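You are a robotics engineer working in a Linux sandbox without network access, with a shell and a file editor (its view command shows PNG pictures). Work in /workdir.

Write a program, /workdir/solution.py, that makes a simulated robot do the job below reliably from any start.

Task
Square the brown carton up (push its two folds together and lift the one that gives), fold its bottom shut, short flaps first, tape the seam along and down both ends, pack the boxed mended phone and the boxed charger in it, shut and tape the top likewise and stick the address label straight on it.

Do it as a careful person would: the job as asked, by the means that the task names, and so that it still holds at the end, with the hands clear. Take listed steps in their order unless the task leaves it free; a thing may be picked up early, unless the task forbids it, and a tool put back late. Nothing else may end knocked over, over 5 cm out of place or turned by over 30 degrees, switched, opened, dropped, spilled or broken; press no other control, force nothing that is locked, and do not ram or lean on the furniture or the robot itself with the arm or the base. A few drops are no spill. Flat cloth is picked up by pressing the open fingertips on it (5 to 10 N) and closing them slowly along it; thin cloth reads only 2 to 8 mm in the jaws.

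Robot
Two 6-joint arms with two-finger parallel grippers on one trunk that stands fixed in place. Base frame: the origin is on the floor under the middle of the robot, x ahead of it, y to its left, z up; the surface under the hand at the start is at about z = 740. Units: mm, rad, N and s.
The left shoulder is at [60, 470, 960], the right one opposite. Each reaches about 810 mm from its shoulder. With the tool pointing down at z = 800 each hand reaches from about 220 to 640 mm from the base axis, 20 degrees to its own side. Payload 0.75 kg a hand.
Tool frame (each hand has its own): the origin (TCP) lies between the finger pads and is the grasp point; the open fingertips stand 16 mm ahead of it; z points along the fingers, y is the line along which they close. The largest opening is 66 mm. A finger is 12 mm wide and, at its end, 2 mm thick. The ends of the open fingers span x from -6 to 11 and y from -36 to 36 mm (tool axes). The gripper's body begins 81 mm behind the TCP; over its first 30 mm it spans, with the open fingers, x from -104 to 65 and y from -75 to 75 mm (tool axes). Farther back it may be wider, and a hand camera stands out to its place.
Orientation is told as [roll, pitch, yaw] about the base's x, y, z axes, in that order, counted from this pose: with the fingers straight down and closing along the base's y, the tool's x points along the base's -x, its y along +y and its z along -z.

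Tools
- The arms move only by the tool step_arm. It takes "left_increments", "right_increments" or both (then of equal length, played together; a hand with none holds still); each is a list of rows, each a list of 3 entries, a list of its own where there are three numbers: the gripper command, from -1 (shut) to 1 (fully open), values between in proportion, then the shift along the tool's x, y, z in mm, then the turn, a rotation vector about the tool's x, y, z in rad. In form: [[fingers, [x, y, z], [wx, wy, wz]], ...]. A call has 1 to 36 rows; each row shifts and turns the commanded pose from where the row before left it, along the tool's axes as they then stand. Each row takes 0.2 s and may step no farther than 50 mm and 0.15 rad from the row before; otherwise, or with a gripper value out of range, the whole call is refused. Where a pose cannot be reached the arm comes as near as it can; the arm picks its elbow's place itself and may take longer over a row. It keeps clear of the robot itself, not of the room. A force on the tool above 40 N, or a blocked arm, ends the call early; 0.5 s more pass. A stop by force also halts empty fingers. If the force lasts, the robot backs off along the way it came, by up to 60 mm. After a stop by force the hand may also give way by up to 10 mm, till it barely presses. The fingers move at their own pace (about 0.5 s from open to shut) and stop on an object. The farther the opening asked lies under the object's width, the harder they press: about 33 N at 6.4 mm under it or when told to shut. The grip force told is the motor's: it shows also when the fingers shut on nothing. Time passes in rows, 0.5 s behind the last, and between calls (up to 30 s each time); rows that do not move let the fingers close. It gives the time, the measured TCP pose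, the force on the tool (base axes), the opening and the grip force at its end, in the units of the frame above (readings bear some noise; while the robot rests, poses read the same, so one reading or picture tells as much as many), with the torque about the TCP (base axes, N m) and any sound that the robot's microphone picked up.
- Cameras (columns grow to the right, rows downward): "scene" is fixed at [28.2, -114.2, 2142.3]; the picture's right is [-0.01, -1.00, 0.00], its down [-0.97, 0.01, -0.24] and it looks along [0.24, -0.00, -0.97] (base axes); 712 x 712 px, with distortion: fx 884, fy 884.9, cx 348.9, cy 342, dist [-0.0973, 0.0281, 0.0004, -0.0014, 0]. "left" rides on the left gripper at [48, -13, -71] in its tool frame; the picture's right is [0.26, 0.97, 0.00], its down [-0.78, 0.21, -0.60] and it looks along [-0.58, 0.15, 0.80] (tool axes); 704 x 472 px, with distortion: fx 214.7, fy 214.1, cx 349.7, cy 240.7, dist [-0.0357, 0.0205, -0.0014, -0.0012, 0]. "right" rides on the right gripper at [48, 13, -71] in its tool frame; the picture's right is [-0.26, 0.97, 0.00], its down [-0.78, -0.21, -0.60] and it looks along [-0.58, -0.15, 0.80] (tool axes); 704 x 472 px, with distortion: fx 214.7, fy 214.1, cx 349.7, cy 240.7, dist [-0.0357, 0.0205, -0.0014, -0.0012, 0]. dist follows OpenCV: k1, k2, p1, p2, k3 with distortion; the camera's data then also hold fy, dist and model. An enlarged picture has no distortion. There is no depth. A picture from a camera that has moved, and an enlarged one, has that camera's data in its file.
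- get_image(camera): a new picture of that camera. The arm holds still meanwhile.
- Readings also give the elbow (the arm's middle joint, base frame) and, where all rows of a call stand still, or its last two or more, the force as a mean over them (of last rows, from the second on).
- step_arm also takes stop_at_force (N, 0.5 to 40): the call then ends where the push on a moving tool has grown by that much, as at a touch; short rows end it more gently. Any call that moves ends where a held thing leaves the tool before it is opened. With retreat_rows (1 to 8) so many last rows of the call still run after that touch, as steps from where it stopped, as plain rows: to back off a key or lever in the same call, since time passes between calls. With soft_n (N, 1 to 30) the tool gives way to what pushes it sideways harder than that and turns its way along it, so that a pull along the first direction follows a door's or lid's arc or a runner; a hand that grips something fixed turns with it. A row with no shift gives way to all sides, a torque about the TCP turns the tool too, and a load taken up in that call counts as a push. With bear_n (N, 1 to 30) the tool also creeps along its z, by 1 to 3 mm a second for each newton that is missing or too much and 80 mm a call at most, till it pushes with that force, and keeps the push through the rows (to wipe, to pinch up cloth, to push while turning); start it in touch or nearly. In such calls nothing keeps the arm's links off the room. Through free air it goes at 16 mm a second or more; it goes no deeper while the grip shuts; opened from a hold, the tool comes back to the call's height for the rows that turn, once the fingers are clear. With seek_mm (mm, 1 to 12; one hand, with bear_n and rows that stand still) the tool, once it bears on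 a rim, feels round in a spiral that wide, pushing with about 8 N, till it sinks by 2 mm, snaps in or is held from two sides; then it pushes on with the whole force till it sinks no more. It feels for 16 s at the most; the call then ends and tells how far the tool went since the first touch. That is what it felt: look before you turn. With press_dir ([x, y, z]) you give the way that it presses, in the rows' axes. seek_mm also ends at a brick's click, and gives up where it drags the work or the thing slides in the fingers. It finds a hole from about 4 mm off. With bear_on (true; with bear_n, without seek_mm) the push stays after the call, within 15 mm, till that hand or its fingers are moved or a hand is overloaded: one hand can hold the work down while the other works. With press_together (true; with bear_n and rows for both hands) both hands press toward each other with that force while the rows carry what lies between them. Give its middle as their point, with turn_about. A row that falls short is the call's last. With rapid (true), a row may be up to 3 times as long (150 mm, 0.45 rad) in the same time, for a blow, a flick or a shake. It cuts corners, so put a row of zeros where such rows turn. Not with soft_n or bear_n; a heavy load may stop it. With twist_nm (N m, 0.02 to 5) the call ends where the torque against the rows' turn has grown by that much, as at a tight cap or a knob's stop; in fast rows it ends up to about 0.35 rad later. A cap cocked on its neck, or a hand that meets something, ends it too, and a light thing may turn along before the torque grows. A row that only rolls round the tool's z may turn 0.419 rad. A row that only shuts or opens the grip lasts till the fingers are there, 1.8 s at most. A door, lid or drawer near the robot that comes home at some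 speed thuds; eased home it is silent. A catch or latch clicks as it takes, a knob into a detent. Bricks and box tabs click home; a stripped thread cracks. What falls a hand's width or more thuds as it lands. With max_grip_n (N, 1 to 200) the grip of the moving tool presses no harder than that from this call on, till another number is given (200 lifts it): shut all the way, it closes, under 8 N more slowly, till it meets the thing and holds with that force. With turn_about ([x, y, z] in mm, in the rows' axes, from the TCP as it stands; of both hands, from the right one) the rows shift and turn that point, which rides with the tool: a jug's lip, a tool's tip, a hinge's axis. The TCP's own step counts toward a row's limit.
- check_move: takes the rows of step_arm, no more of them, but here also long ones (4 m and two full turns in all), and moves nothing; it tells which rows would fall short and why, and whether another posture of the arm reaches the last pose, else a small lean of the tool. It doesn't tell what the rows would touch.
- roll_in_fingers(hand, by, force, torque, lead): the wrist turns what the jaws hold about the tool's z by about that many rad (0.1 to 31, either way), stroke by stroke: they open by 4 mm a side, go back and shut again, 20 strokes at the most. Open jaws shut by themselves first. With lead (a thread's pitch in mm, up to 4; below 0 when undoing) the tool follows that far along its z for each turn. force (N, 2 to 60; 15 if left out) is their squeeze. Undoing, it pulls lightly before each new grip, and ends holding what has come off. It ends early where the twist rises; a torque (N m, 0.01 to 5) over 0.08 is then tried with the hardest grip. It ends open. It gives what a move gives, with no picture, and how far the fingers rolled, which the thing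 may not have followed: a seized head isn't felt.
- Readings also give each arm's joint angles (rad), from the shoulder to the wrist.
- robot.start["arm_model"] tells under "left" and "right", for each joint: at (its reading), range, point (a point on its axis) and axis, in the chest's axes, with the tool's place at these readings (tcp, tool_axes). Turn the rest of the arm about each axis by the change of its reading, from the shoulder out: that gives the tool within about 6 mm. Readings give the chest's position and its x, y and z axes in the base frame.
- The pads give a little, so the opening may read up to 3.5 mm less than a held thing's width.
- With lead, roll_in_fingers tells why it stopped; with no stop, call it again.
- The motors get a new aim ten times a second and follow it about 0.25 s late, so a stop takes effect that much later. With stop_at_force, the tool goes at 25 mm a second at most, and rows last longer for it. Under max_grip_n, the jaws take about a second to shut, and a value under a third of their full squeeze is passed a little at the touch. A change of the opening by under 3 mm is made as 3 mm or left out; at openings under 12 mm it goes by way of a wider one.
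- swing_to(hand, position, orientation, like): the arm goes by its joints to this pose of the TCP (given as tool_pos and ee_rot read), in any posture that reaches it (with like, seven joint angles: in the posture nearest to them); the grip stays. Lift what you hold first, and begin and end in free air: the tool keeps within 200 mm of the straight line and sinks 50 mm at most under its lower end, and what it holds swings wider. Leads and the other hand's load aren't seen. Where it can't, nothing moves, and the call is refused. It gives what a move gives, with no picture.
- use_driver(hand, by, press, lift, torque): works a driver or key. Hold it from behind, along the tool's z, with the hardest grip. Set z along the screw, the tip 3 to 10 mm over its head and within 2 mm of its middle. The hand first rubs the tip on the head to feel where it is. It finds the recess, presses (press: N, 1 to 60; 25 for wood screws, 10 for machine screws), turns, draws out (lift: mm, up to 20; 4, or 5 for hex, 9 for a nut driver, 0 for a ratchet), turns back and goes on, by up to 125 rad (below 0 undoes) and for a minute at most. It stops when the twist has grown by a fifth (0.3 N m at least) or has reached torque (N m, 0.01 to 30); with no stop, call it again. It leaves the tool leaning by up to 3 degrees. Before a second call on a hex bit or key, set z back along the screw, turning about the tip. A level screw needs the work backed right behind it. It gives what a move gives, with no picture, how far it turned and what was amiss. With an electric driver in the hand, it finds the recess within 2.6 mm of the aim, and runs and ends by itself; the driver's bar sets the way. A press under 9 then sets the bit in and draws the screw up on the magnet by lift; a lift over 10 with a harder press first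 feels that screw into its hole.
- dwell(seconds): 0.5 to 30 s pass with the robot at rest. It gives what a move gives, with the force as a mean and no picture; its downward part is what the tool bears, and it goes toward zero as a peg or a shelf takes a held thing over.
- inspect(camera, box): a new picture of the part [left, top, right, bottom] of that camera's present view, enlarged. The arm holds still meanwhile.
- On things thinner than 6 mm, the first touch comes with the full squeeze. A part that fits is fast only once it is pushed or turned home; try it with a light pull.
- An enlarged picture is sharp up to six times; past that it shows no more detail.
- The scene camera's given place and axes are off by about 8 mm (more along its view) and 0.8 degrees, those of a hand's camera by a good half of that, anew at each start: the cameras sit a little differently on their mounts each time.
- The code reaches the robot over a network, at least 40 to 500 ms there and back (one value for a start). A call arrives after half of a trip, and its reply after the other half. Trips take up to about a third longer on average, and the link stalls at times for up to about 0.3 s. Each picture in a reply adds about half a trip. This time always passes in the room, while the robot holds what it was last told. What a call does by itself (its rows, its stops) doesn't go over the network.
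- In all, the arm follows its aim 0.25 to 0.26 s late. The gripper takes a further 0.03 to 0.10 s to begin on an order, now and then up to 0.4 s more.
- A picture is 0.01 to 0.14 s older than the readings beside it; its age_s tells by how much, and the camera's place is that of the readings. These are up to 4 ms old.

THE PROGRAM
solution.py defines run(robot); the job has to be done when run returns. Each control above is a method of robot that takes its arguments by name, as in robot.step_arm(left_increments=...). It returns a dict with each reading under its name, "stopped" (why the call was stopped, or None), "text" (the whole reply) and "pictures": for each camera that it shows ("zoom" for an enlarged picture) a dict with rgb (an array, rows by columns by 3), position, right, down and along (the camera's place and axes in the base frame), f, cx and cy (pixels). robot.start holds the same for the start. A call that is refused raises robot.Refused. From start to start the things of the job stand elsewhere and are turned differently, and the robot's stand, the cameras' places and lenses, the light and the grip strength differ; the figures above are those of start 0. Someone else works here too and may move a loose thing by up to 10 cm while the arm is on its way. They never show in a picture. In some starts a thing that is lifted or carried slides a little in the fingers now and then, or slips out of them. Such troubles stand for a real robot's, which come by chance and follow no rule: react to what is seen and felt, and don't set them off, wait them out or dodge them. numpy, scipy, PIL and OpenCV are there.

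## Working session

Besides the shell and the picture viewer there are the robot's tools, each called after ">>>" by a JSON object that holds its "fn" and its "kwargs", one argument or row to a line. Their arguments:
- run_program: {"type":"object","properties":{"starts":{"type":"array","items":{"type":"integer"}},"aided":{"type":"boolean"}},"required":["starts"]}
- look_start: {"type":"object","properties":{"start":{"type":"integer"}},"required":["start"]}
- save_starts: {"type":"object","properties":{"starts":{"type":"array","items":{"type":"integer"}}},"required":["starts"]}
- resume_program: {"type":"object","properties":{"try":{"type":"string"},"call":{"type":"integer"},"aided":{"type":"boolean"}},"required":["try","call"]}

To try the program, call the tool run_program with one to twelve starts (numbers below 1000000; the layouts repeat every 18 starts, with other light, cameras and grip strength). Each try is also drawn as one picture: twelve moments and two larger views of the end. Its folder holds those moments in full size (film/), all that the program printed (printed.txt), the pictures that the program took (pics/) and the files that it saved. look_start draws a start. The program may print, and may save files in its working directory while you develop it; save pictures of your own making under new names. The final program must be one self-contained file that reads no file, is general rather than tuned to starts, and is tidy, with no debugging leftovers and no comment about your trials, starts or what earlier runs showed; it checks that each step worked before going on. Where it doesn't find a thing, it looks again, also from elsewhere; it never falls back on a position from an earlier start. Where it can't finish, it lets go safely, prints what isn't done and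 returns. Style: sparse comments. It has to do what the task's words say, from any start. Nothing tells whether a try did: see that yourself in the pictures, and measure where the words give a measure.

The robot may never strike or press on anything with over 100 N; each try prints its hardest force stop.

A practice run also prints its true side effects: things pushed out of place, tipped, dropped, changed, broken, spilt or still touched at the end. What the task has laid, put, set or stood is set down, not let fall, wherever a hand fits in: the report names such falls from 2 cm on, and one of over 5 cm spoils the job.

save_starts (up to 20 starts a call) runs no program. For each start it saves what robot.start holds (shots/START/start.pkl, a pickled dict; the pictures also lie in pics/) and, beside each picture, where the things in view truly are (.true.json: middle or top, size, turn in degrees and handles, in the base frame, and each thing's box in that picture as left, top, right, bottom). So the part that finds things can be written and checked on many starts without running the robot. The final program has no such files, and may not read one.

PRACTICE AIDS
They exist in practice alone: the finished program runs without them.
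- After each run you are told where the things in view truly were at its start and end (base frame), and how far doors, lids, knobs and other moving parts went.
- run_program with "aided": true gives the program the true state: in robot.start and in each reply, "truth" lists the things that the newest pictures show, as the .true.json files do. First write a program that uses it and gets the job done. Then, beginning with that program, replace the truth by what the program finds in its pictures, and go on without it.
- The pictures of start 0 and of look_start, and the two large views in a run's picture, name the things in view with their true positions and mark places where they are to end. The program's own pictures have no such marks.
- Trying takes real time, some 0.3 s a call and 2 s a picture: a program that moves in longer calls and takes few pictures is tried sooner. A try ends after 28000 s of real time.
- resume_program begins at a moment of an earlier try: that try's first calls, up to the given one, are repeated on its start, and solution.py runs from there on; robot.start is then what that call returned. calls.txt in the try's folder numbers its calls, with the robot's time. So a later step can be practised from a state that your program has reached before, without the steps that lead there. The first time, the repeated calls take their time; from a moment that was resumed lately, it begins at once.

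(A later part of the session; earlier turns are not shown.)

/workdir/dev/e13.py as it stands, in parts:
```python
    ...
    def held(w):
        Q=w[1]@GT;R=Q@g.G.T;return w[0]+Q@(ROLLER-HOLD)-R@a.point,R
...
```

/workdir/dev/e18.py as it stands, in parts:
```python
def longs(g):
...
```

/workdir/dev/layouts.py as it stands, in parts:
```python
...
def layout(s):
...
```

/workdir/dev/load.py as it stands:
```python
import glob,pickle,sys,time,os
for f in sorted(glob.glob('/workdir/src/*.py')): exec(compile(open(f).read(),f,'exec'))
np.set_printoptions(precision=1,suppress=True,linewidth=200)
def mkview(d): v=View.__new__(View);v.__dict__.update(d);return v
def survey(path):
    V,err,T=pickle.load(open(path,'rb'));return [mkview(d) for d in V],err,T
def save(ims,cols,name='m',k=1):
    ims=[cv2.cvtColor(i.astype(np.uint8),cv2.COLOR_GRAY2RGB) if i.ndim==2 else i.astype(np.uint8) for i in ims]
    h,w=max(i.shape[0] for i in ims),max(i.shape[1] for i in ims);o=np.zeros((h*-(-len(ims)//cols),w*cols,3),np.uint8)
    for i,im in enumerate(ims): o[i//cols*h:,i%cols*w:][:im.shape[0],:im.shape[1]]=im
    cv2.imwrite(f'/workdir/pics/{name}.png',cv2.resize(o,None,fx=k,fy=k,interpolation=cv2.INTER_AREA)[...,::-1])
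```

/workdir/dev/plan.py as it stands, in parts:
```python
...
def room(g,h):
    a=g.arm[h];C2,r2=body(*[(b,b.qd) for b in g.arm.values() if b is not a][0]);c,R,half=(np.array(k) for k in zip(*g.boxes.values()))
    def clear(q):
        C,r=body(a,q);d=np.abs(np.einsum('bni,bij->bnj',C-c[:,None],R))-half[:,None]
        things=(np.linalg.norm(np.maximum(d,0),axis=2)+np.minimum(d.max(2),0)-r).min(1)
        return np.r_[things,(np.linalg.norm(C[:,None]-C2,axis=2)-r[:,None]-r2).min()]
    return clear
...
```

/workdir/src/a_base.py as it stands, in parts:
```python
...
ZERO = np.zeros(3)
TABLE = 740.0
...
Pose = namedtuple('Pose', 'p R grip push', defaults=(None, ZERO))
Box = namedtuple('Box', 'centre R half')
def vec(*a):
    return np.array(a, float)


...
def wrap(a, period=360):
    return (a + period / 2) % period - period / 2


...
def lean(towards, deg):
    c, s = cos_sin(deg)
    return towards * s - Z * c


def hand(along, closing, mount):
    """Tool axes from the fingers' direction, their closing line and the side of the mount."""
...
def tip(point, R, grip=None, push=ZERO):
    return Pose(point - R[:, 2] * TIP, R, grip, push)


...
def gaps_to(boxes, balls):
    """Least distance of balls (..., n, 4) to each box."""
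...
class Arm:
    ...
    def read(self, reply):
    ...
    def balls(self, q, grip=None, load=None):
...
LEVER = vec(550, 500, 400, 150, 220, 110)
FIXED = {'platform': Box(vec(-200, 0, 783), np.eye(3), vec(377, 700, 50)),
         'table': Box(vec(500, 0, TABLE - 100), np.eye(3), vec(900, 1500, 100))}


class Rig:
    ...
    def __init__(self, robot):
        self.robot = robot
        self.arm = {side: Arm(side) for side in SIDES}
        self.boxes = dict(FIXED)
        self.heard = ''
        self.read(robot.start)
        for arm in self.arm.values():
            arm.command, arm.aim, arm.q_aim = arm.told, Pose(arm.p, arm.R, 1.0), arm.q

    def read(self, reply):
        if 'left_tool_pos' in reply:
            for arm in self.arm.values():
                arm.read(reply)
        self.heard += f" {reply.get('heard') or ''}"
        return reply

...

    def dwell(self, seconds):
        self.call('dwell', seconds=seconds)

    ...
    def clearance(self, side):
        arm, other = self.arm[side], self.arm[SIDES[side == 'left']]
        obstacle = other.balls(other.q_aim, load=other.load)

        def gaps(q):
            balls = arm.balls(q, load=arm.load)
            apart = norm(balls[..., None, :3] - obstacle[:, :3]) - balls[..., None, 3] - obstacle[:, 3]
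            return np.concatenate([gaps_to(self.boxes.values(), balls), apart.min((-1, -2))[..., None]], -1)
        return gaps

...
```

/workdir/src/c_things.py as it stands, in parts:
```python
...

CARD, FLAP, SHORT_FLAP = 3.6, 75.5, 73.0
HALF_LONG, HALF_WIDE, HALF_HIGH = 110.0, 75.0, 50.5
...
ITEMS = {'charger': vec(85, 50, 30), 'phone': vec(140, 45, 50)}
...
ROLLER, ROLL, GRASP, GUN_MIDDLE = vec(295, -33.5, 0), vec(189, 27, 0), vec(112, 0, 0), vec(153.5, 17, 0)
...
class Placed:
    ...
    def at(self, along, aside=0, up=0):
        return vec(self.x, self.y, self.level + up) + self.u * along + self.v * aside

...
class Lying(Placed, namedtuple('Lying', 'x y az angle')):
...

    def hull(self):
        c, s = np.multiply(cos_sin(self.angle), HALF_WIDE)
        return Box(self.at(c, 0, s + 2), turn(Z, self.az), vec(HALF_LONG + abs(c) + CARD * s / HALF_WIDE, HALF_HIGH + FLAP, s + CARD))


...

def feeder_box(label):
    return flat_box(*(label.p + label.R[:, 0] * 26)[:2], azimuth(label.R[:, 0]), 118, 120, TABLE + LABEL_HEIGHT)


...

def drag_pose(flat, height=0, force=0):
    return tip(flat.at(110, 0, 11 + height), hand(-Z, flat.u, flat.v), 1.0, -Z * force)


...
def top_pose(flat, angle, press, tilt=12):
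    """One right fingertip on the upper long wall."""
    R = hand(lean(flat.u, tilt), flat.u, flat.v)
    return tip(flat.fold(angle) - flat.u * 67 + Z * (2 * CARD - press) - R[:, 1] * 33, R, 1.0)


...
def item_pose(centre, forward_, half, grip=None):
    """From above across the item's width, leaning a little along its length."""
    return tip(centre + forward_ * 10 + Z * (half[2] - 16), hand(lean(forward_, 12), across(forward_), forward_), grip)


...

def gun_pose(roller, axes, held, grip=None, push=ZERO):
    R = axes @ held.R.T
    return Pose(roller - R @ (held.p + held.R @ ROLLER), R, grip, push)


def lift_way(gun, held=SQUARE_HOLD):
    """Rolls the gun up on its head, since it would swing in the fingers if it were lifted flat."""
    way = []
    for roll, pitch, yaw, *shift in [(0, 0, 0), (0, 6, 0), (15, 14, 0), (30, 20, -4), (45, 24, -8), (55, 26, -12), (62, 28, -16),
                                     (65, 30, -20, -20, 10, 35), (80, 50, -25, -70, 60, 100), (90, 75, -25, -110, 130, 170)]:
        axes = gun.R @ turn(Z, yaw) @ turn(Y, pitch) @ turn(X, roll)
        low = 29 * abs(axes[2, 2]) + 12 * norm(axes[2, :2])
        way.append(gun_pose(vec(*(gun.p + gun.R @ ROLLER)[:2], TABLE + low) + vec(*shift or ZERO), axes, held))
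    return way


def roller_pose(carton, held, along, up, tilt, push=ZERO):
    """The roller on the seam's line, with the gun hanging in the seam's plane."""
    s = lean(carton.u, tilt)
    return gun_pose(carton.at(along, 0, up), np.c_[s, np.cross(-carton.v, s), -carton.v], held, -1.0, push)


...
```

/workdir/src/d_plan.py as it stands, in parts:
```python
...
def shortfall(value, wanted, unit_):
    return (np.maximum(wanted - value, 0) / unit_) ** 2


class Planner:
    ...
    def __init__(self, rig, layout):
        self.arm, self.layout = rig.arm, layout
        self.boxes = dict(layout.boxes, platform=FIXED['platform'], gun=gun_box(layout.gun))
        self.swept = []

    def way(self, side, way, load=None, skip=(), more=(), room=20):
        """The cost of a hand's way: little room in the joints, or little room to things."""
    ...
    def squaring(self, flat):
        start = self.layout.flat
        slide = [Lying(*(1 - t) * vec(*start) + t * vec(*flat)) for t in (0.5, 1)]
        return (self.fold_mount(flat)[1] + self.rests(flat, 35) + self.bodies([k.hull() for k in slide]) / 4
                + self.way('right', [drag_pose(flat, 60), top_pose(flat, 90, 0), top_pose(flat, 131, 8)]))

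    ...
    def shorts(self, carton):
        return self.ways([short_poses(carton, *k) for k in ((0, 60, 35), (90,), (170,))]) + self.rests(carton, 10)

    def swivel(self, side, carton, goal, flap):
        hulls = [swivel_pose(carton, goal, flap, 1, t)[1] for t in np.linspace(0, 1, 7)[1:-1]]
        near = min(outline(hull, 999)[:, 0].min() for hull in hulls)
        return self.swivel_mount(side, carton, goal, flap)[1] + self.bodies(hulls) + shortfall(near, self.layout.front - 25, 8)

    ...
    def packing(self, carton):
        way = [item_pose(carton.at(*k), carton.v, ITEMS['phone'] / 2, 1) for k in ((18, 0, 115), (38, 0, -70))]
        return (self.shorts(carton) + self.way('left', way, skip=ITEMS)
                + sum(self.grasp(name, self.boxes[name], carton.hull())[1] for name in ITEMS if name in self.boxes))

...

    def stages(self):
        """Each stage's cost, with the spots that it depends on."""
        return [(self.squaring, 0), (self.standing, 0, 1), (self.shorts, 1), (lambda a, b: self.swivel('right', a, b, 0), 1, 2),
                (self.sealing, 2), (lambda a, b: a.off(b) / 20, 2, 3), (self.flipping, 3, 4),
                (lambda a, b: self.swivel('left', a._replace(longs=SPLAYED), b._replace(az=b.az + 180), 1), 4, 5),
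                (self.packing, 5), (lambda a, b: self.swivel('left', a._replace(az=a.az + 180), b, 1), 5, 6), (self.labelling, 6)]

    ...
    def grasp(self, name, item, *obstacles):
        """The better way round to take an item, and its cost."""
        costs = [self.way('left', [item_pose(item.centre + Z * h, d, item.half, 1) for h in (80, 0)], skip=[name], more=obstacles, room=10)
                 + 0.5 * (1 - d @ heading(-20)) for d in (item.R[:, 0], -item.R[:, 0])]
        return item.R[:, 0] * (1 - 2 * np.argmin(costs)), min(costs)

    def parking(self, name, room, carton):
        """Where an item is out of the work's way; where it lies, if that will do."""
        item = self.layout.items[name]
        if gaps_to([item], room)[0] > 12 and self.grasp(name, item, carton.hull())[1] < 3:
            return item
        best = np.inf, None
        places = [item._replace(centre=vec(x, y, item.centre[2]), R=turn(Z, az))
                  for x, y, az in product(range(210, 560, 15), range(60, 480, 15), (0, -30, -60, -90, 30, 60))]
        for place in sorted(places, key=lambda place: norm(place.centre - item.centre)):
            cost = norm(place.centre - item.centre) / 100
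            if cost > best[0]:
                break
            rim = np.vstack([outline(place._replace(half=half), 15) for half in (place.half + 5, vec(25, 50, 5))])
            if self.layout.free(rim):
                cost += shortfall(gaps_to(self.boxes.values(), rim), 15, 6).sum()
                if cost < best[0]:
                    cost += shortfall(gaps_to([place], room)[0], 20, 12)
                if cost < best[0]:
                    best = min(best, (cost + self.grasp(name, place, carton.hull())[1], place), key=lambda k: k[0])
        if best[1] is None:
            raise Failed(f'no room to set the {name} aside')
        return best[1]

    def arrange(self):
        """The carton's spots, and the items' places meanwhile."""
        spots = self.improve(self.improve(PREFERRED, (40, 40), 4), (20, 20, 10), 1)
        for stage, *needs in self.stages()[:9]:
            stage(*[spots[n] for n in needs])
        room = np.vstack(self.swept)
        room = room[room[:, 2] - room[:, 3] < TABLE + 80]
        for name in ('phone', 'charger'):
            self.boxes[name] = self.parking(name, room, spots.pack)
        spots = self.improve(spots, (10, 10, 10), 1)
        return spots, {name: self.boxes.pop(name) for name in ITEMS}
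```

View /workdir/pics/m.png

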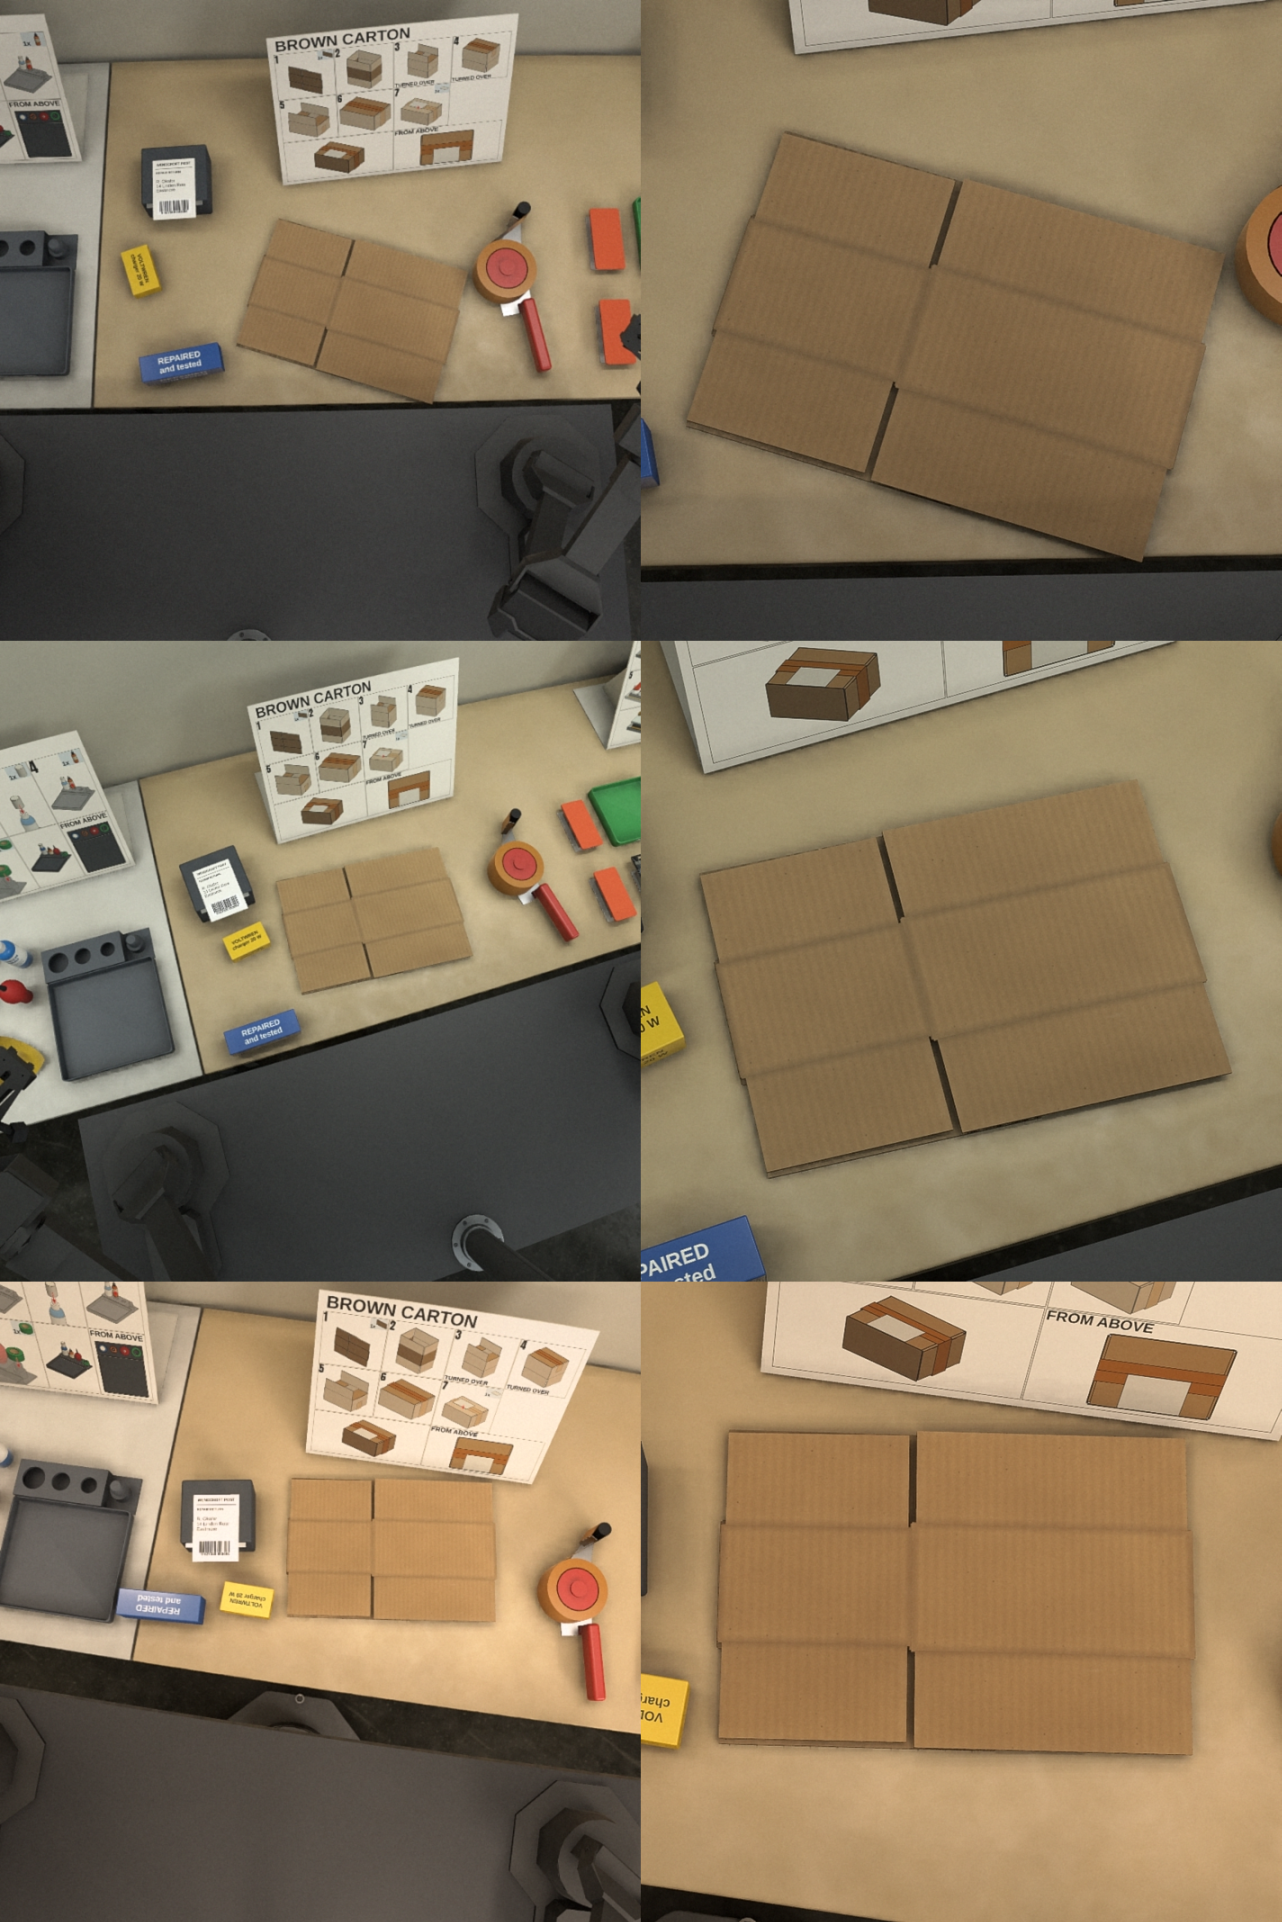

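```bash
cd /workdir; python3 - <<'E'
import re
def sub(f,a,b,n=1):
    s=open(f).read();assert s.count(a)>=1,(f,a);open(f,'w').write(s.replace(a,b) if n==0 else s.replace(a,b,n))
f='src/a_base.py'
sub(f,'''FIXED = {'platform': Box(vec(-200, 0, 783), np.eye(3), vec(377, 700, 50)),
         'table': Box(vec(500, 0, TABLE - 100), np.eye(3), vec(900, 1500, 100))}
''','''PLATFORM = Box(vec(-200, 0, 783), np.eye(3), vec(377, 700, 50))
TABLE_TOP = Box(vec(500, 0, TABLE - 100), np.eye(3), vec(900, 1500, 100))
''')
sub(f,"self.boxes = dict(FIXED)\n","self.boxes, self.hull = {'platform': PLATFORM}, TABLE_TOP\n")
sub(f,"        def gaps(q):\n","        boxes = [TABLE_TOP, self.hull, *self.boxes.values()]\n\n        def gaps(q):\n")
sub(f,"obstacle = other.balls(other.q_aim, load=other.load)\n\n","obstacle = other.balls(other.q_aim, load=other.load)\n")
sub(f,"gaps_to(self.boxes.values(), balls), apart","gaps_to(boxes, balls), apart")
sub(f,"    def dwell(self, seconds):","""    def hears(self, sound):
        \"\"\"Whether the sound was heard since the last time of asking.\"\"\"
        heard, self.heard = self.heard, ''
        return sound in heard

    def dwell(self, seconds):""")
f='src/c_things.py'
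sub(f,'''def drag_pose(flat, height=0, force=0):
    return tip(flat.at(110, 0, 11 + height), hand(-Z, flat.u, flat.v), 1.0, -Z * force)
''','''def drag_poses(flat, height=0, force=0):
    return tuple(tip(flat.at(along, 0, top + height), hand(lean(d, 12), flat.v, -d), 1.0, -Z * force)
                 for along, top, d in ((-30, 10, flat.u), (180, FLAT_TOP, -flat.u)))
''')
sub(f,"CARD, FLAP, SHORT_FLAP = 3.6, 75.5, 73.0","CARD, FLAP, SHORT_FLAP, FLAT_TOP = 3.6, 75.5, 73.0, 12.6")
sub(f,'''    def hull(self):
        top = self.level''','''    def facing(self, az):
        """The same carton, with u taken the way that lies nearer to az."""
        order = 1 if abs(wrap(self.az - az)) <= 90 else -1
        return self._replace(az=az + wrap(self.az - az, 180), shorts=self.shorts[::order], longs=self.longs[::order])

    def hull(self):
        top = self.level''')
sub(f,'''def feeder_box(label):''','''def held_pose(point, axes, held, grip=None, push=ZERO):
    """The hand's pose that gives a held thing this place and these axes."""
    R = axes @ held.R.T
    return Pose(point - R @ held.p, R, grip, push)


def box_balls(held, half):
    radius = half[1:].max()
    return np.array([(*held.p + held.R[:, 0] * s, radius * 1.2) for s in np.linspace(-1, 1, 5) * (half[0] - radius / 2)])


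def feeder_box(label):''')
sub(f,'''def gun_pose(roller, axes, held, grip=None, push=ZERO):
    R = axes @ held.R.T
    return Pose(roller - R @ (held.p + held.R @ ROLLER), R, grip, push)


''','')
sub(f,'''way.append(gun_pose(vec(*(gun.p + gun.R @ ROLLER)[:2], TABLE + low) + vec(*shift or ZERO), axes, held))''',
'''roller = vec(*(gun.p + gun.R @ ROLLER)[:2], TABLE + low) + vec(*shift or ZERO)
        way.append(held_pose(roller - axes @ ROLLER, axes, held))''')
sub(f,'''    return gun_pose(carton.at(along, 0, up), np.c_[s, np.cross(-carton.v, s), -carton.v], held, -1.0, push)''',
'''    axes = np.c_[s, np.cross(-carton.v, s), -carton.v]
    return held_pose(carton.at(along, 0, up) - axes @ ROLLER, axes, held, -1.0, push)''')
sub(f,'''def held_pose(point, axes, held, grip=None, push=ZERO):
    """The hand's pose that gives a held thing this place and these axes."""
    R = axes @ held.R.T
    return Pose(point - R @ held.p, R, grip, push)


''','')
sub(f,'''def drag_poses(''','''def held_pose(origin, axes, held, grip=None, push=ZERO):
    """The hand's pose that gives a held thing this place and these axes."""
    R = axes @ held.R.T
    return Pose(origin - R @ held.p, R, grip, push)


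def drag_poses(''')
f='src/d_plan.py'
sub(f,"platform=FIXED['platform']","platform=PLATFORM")
sub(f,"self.way('right', [drag_pose(flat, 60), top_pose(flat, 90, 0), top_pose(flat, 131, 8)]))","self.way('right', [top_pose(flat, 90, 0), top_pose(flat, 131, 8)]))")
sub(f,'''        self.swept = []
''','''        self.swept, self.room = [], None
''')
sub(f,'''        way = [item_pose(carton.at(*k), carton.v, ITEMS['phone'] / 2, 1) for k in ((18, 0, 115), (38, 0, -70))]''','''        way = [item_pose(carton.at(*k), carton.v, ITEMS['phone'] / 2, 1) for k in ((-18, 0, 115), (38, 0, -70))]''')
sub(f,'''    def stages(self):''','''    def packed(self, stage):
        """A stage's cost when the items no longer lie on the table."""
        def cost(*spots):
            boxes, self.boxes = self.boxes, {name: box for name, box in self.boxes.items() if name not in ITEMS}
            total, self.boxes = stage(*spots), boxes
            return total
        return cost

    def stages(self):''')
sub(f,'''(self.packing, 5), (lambda a, b: self.swivel('left', a._replace(az=a.az + 180), b, 1), 5, 6), (self.labelling, 6)]''',
'''(self.packing, 5), (self.packed(lambda a, b: self.swivel('left', a.facing(90), b, 1)), 5, 6),
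                (self.packed(self.labelling), 6)]''')
sub(f,"b._replace(az=b.az + 180), 1), 4, 5)","b.facing(90), 1), 4, 5)")
sub(f,'''    def parking(self, name, room, carton):
        """Where an item is out of the work's way; where it lies, if that will do."""
        item = self.layout.items[name]
        if gaps_to([item], room)[0] > 12 and self.grasp(name, item, carton.hull())[1] < 3:''','''    def parking(self, name, item, carton):
        """Where an item is out of the work's way; where it lies, if that will do."""
        others = [box for other, box in self.boxes.items() if other != name]
        if gaps_to([item], self.room)[0] > 12 and self.grasp(name, item, carton.hull())[1] < 3:''')
sub(f,"shortfall(gaps_to(self.boxes.values(), rim), 15, 6)","shortfall(gaps_to(others, rim), 15, 6)")
sub(f,"gaps_to([place], room)[0], 20, 12)","gaps_to([place], self.room)[0], 20, 12)")
sub(f,'''        room = room[room[:, 2] - room[:, 3] < TABLE + 80]
        for name in ('phone', 'charger'):
            self.boxes[name] = self.parking(name, room, spots.pack)''','''        self.room = room[room[:, 2] - room[:, 3] < TABLE + 80]
        for name in ('phone', 'charger'):
            self.boxes[name] = self.parking(name, self.layout.items[name], spots.pack)''')
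E
time python3 dev/layouts.py 2>&1 | tail -20; grep -n "rip\|snap" runs/060*/printed.txt runs/056*/printed.txt | cut -c1-150 | head -50; ls runs/061_start0/pics | head -8
```

```text
 0 g[ 394 -471] 365,-70,-92 380,-110,-90 375,-140,0 375,-110,-2 400,-50,2 340,0,-90 395,-160,-2 |0 0 0 0 1 2 0 0 0 0 2 c[450 210]-30 p[285 240]30 5s
 1 g[ 444 -521] 365,-120,-90 380,-110,-90 375,-150,0 375,-150,0 410,-110,0 360,10,-88 405,-160,-2 |0 0 0 0 0 0 0 0 0 1 2 c[375 210]-30 5s
 2 g[ 394 -371] 355,30,-90 380,-110,-90 375,-140,0 365,-10,0 390,40,-2 340,0,-90 395,-160,-2 |27 0 0 0 1 7 0 0 0 0 2 c[420 330]0 p[285 345]0 5s
 3 g[ 494 -421] 385,-50,-90 420,-90,-90 415,-150,-5 405,-70,0 420,-20,-5 450,50,-95 415,-150,-2 |7 0 0 0 5 4 0 0 1 0 6 p[375 285]60 5s
 4 g[ 444 -471] 365,-90,-95 360,-110,-88 375,-140,0 375,-130,0 380,-100,5 370,-20,-98 395,-160,-2 |3 0 0 0 1 0 4 1 6 0 2 c[315 165]30 p[345 255]0 7s
 5 g[ 394 -471] 365,-70,-95 370,-110,-90 375,-140,0 375,-110,0 370,-70,2 330,0,-88 395,-160,-2 |0 0 0 0 1 2 2 0 0 0 2 c[405 225]-30 p[285 255]30 6s
 6 g[ 394 -571] 355,-140,-90 350,-110,-90 375,-150,0 375,-150,0 380,-150,8 320,-30,-92 395,-160,0 |0 0 0 0 0 0 1 1 1 0 3 c[270 165]-30 p[405 165]-30 6s
 7 g[ 444 -521] 365,-120,-90 380,-110,-90 375,-150,0 375,-150,0 400,-120,0 360,0,-90 395,-160,-2 |0 0 0 0 0 0 1 1 0 1 2 c[450 195]-30 p[315 225]-60 5s
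 8 g[ 394 -571] 345,-130,-90 370,-110,-90 375,-150,0 375,-150,0 370,-150,8 330,-30,-98 395,-160,-2 |0 0 0 0 0 0 0 1 2 0 2 c[285 165]-30 p[420 165]-30 7s
 9 g[ 444 -471] 365,-80,-92 380,-110,-90 375,-140,0 375,-120,-2 410,-60,-2 370,10,-90 395,-160,-2 |0 0 0 0 1 1 0 0 0 0 2 c[465 210]-30 p[330 255]30 6s
10 g[ 344 -521] 355,-110,-88 330,-110,-90 375,-150,0 375,-150,0 360,-100,8 320,-30,-88 365,-170,0 |1 0 0 0 0 0 2 3 2 2 21 c[405 195]-30 p[285 210]30 7s
11 g[ 394 -521] 365,-120,-92 380,-110,-90 375,-150,0 375,-150,0 390,-100,2 320,-10,-88 395,-160,-2 |0 0 0 0 0 0 0 0 1 0 2 p[285 210]30 5s
12 g[ 444 -571] 365,-120,-90 380,-110,-90 375,-150,0 375,-150,0 400,-130,2 350,-20,-88 405,-160,-2 |0 0 0 0 0 0 0 1 5 1 2 c[525  75]-30 p[540 165]0 8s
13 g[ 344 -371] 345,40,-88 380,-110,-90 375,-140,0 365,-20,-2 370,-10,0 340,0,-90 395,-160,-2 |27 0 0 0 1 6 7 0 0 0 2 c[405 345]0 p[270 345]0 5s
14 g[ 344 -421] 335,-20,-88 410,-100,-90 375,-140,0 345,-70,-5 350,-20,5 350,-20,-100 395,-160,-2 |4 2 0 0 1 4 6 0 1 0 4 c[270 255]30 p[390 285]-60 6s
15 g[ 494 -521] 395,-120,-90 420,-90,-90 415,-150,-5 415,-150,-5 430,-110,5 410,0,-95 415,-160,0 |0 0 0 0 5 0 0 8 4 11 6 c[360 210]-30 p[495 210]-30 6s
16 g[ 344 -421] 325,-20,-88 450,-60,-95 375,-140,0 345,-80,-2 380,-90,5 340,0,-90 395,-160,-2 |3 1 0 0 1 3 14 0 0 0 11 c[525 360]-30 p[270 285]0 7s
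17 g[ 394 -521] 365,-120,-92 360,-110,-90 375,-150,0 375,-150,0 390,-100,2 340,0,-90 395,-160,-2 |0 0 0 0 0 0 0 0 0 0 2 c[420 195]-30 p[285 210]30 6s
runs/060_start17/printed.txt:5:er [0.2 1.2 0.2] push-121 e [-4, 2, -2] F [-7, -4, -10] Ty 0.54 g 21.7 in-0,-1 ([383.0, -236.0], -179.0) None rip 
runs/060_start17/printed.txt:8:er [0.  1.4 0.2] z-42 e [-3, 2, -4] F [-6, -3, -2] Ty 0.58 g 21.7 in-1,-1 ([384.0, -236.0], -179.0) None rip 
runs/060_start17/printed.txt:9:er [0.3 1.3 0.3] z-48 e [-3, 3, -2] F [-7, -2, 1] Ty 0.6 g 21.7 in-1,-1 ([384.0, -236.0], -179.0) None snap, rip 
runs/060_start17/printed.txt:13:lam41 e [-3, 3, 1] F [-4, -1, -11] Ty 0.66 g 21.7 in-1,-1 ([384.0, -236.0], -179.0) None snap 
runs/056_start17/printed.txt:15:push e [6, 0, -1] F [11, 2, -7] Ty -0.7 g 22.0 in2,-2 ([384.0, -236.0], -179.0) 87.4 rip 
runs/056_start17/printed.txt:19:z-22 e [3, 0, -3] F [4, 0, -10] Ty -0.7 g 23.6 in8,-2 ([384.0, -236.0], -179.0) 87.4 snap, rip 
runs/056_start17/printed.txt:20:z-2 e [3, 0, -1] F [5, 0, -7] Ty -0.64 g 23.6 in9,-1 ([384.0, -236.0], -179.0) 87.4 rip 
runs/056_start17/printed.txt:22:top e [-2, 1, 1] F [0, -1, 5] Ty 0.1 g 21.7 in1,-1 ([383.0, -236.0], -179.0) 87.4 rip 
runs/056_start17/printed.txt:23:x80 e [4, 0, 1] F [8, 1, 2] Ty -0.08 g 21.7 in1,-2 ([383.0, -236.0], -179.0) 87.4 rip 
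runs/056_start17/printed.txt:24:x55 e [2, 0, 1] F [6, 2, 2] Ty -0.11 g 21.7 in1,-1 ([383.0, -236.0], -179.0) 87.4 rip 
runs/056_start17/printed.txt:25:x30 e [4, 1, 1] F [7, 1, 3] Ty -0.12 g 21.7 in1,-1 ([383.0, -236.0], -179.0) 87.4 rip 
runs/056_start17/printed.txt:30:x-10 e [3, -2, -1] F [6, 2, 1] Ty -0.07 g 21.7 in1,-1 ([383.0, -236.0], -179.0) 87.4 rip 
runs/056_start17/printed.txt:31:x-50 e [1, 0, -1] F [6, 2, 1] Ty -0.16 g 21.7 in0,-1 ([383.0, -236.0], -179.0) 87.4 rip rip 
runs/056_start17/printed.txt:32:x-80 e [1, -2, -1] F [4, 2, 1] Ty -0.29 g 21.7 in1,-1 ([383.0, -236.0], -179.0) 87.4 rip rip 
runs/056_start17/printed.txt:33:x-108 e [3, -2, -1] F [6, 2, 0] Ty -0.37 g 21.7 in1,-2 ([383.0, -236.0], -179.0) 87.4 rip 
runs/056_start17/printed.txt:37:push-126 e [2, 2, 0] F [-4, -3, 0] Ty 0.34 g 21.7 in0,-2 ([383.0, -236.0], -179.0) 87.4 rip 
000_left.json
000_left.png
000_right.json
000_right.png
000_scene.json
000_scene.png
002_zoom.json
002_zoom.png
real	1m47.100s
user	1m47.182s
sys	0m0.072s
```

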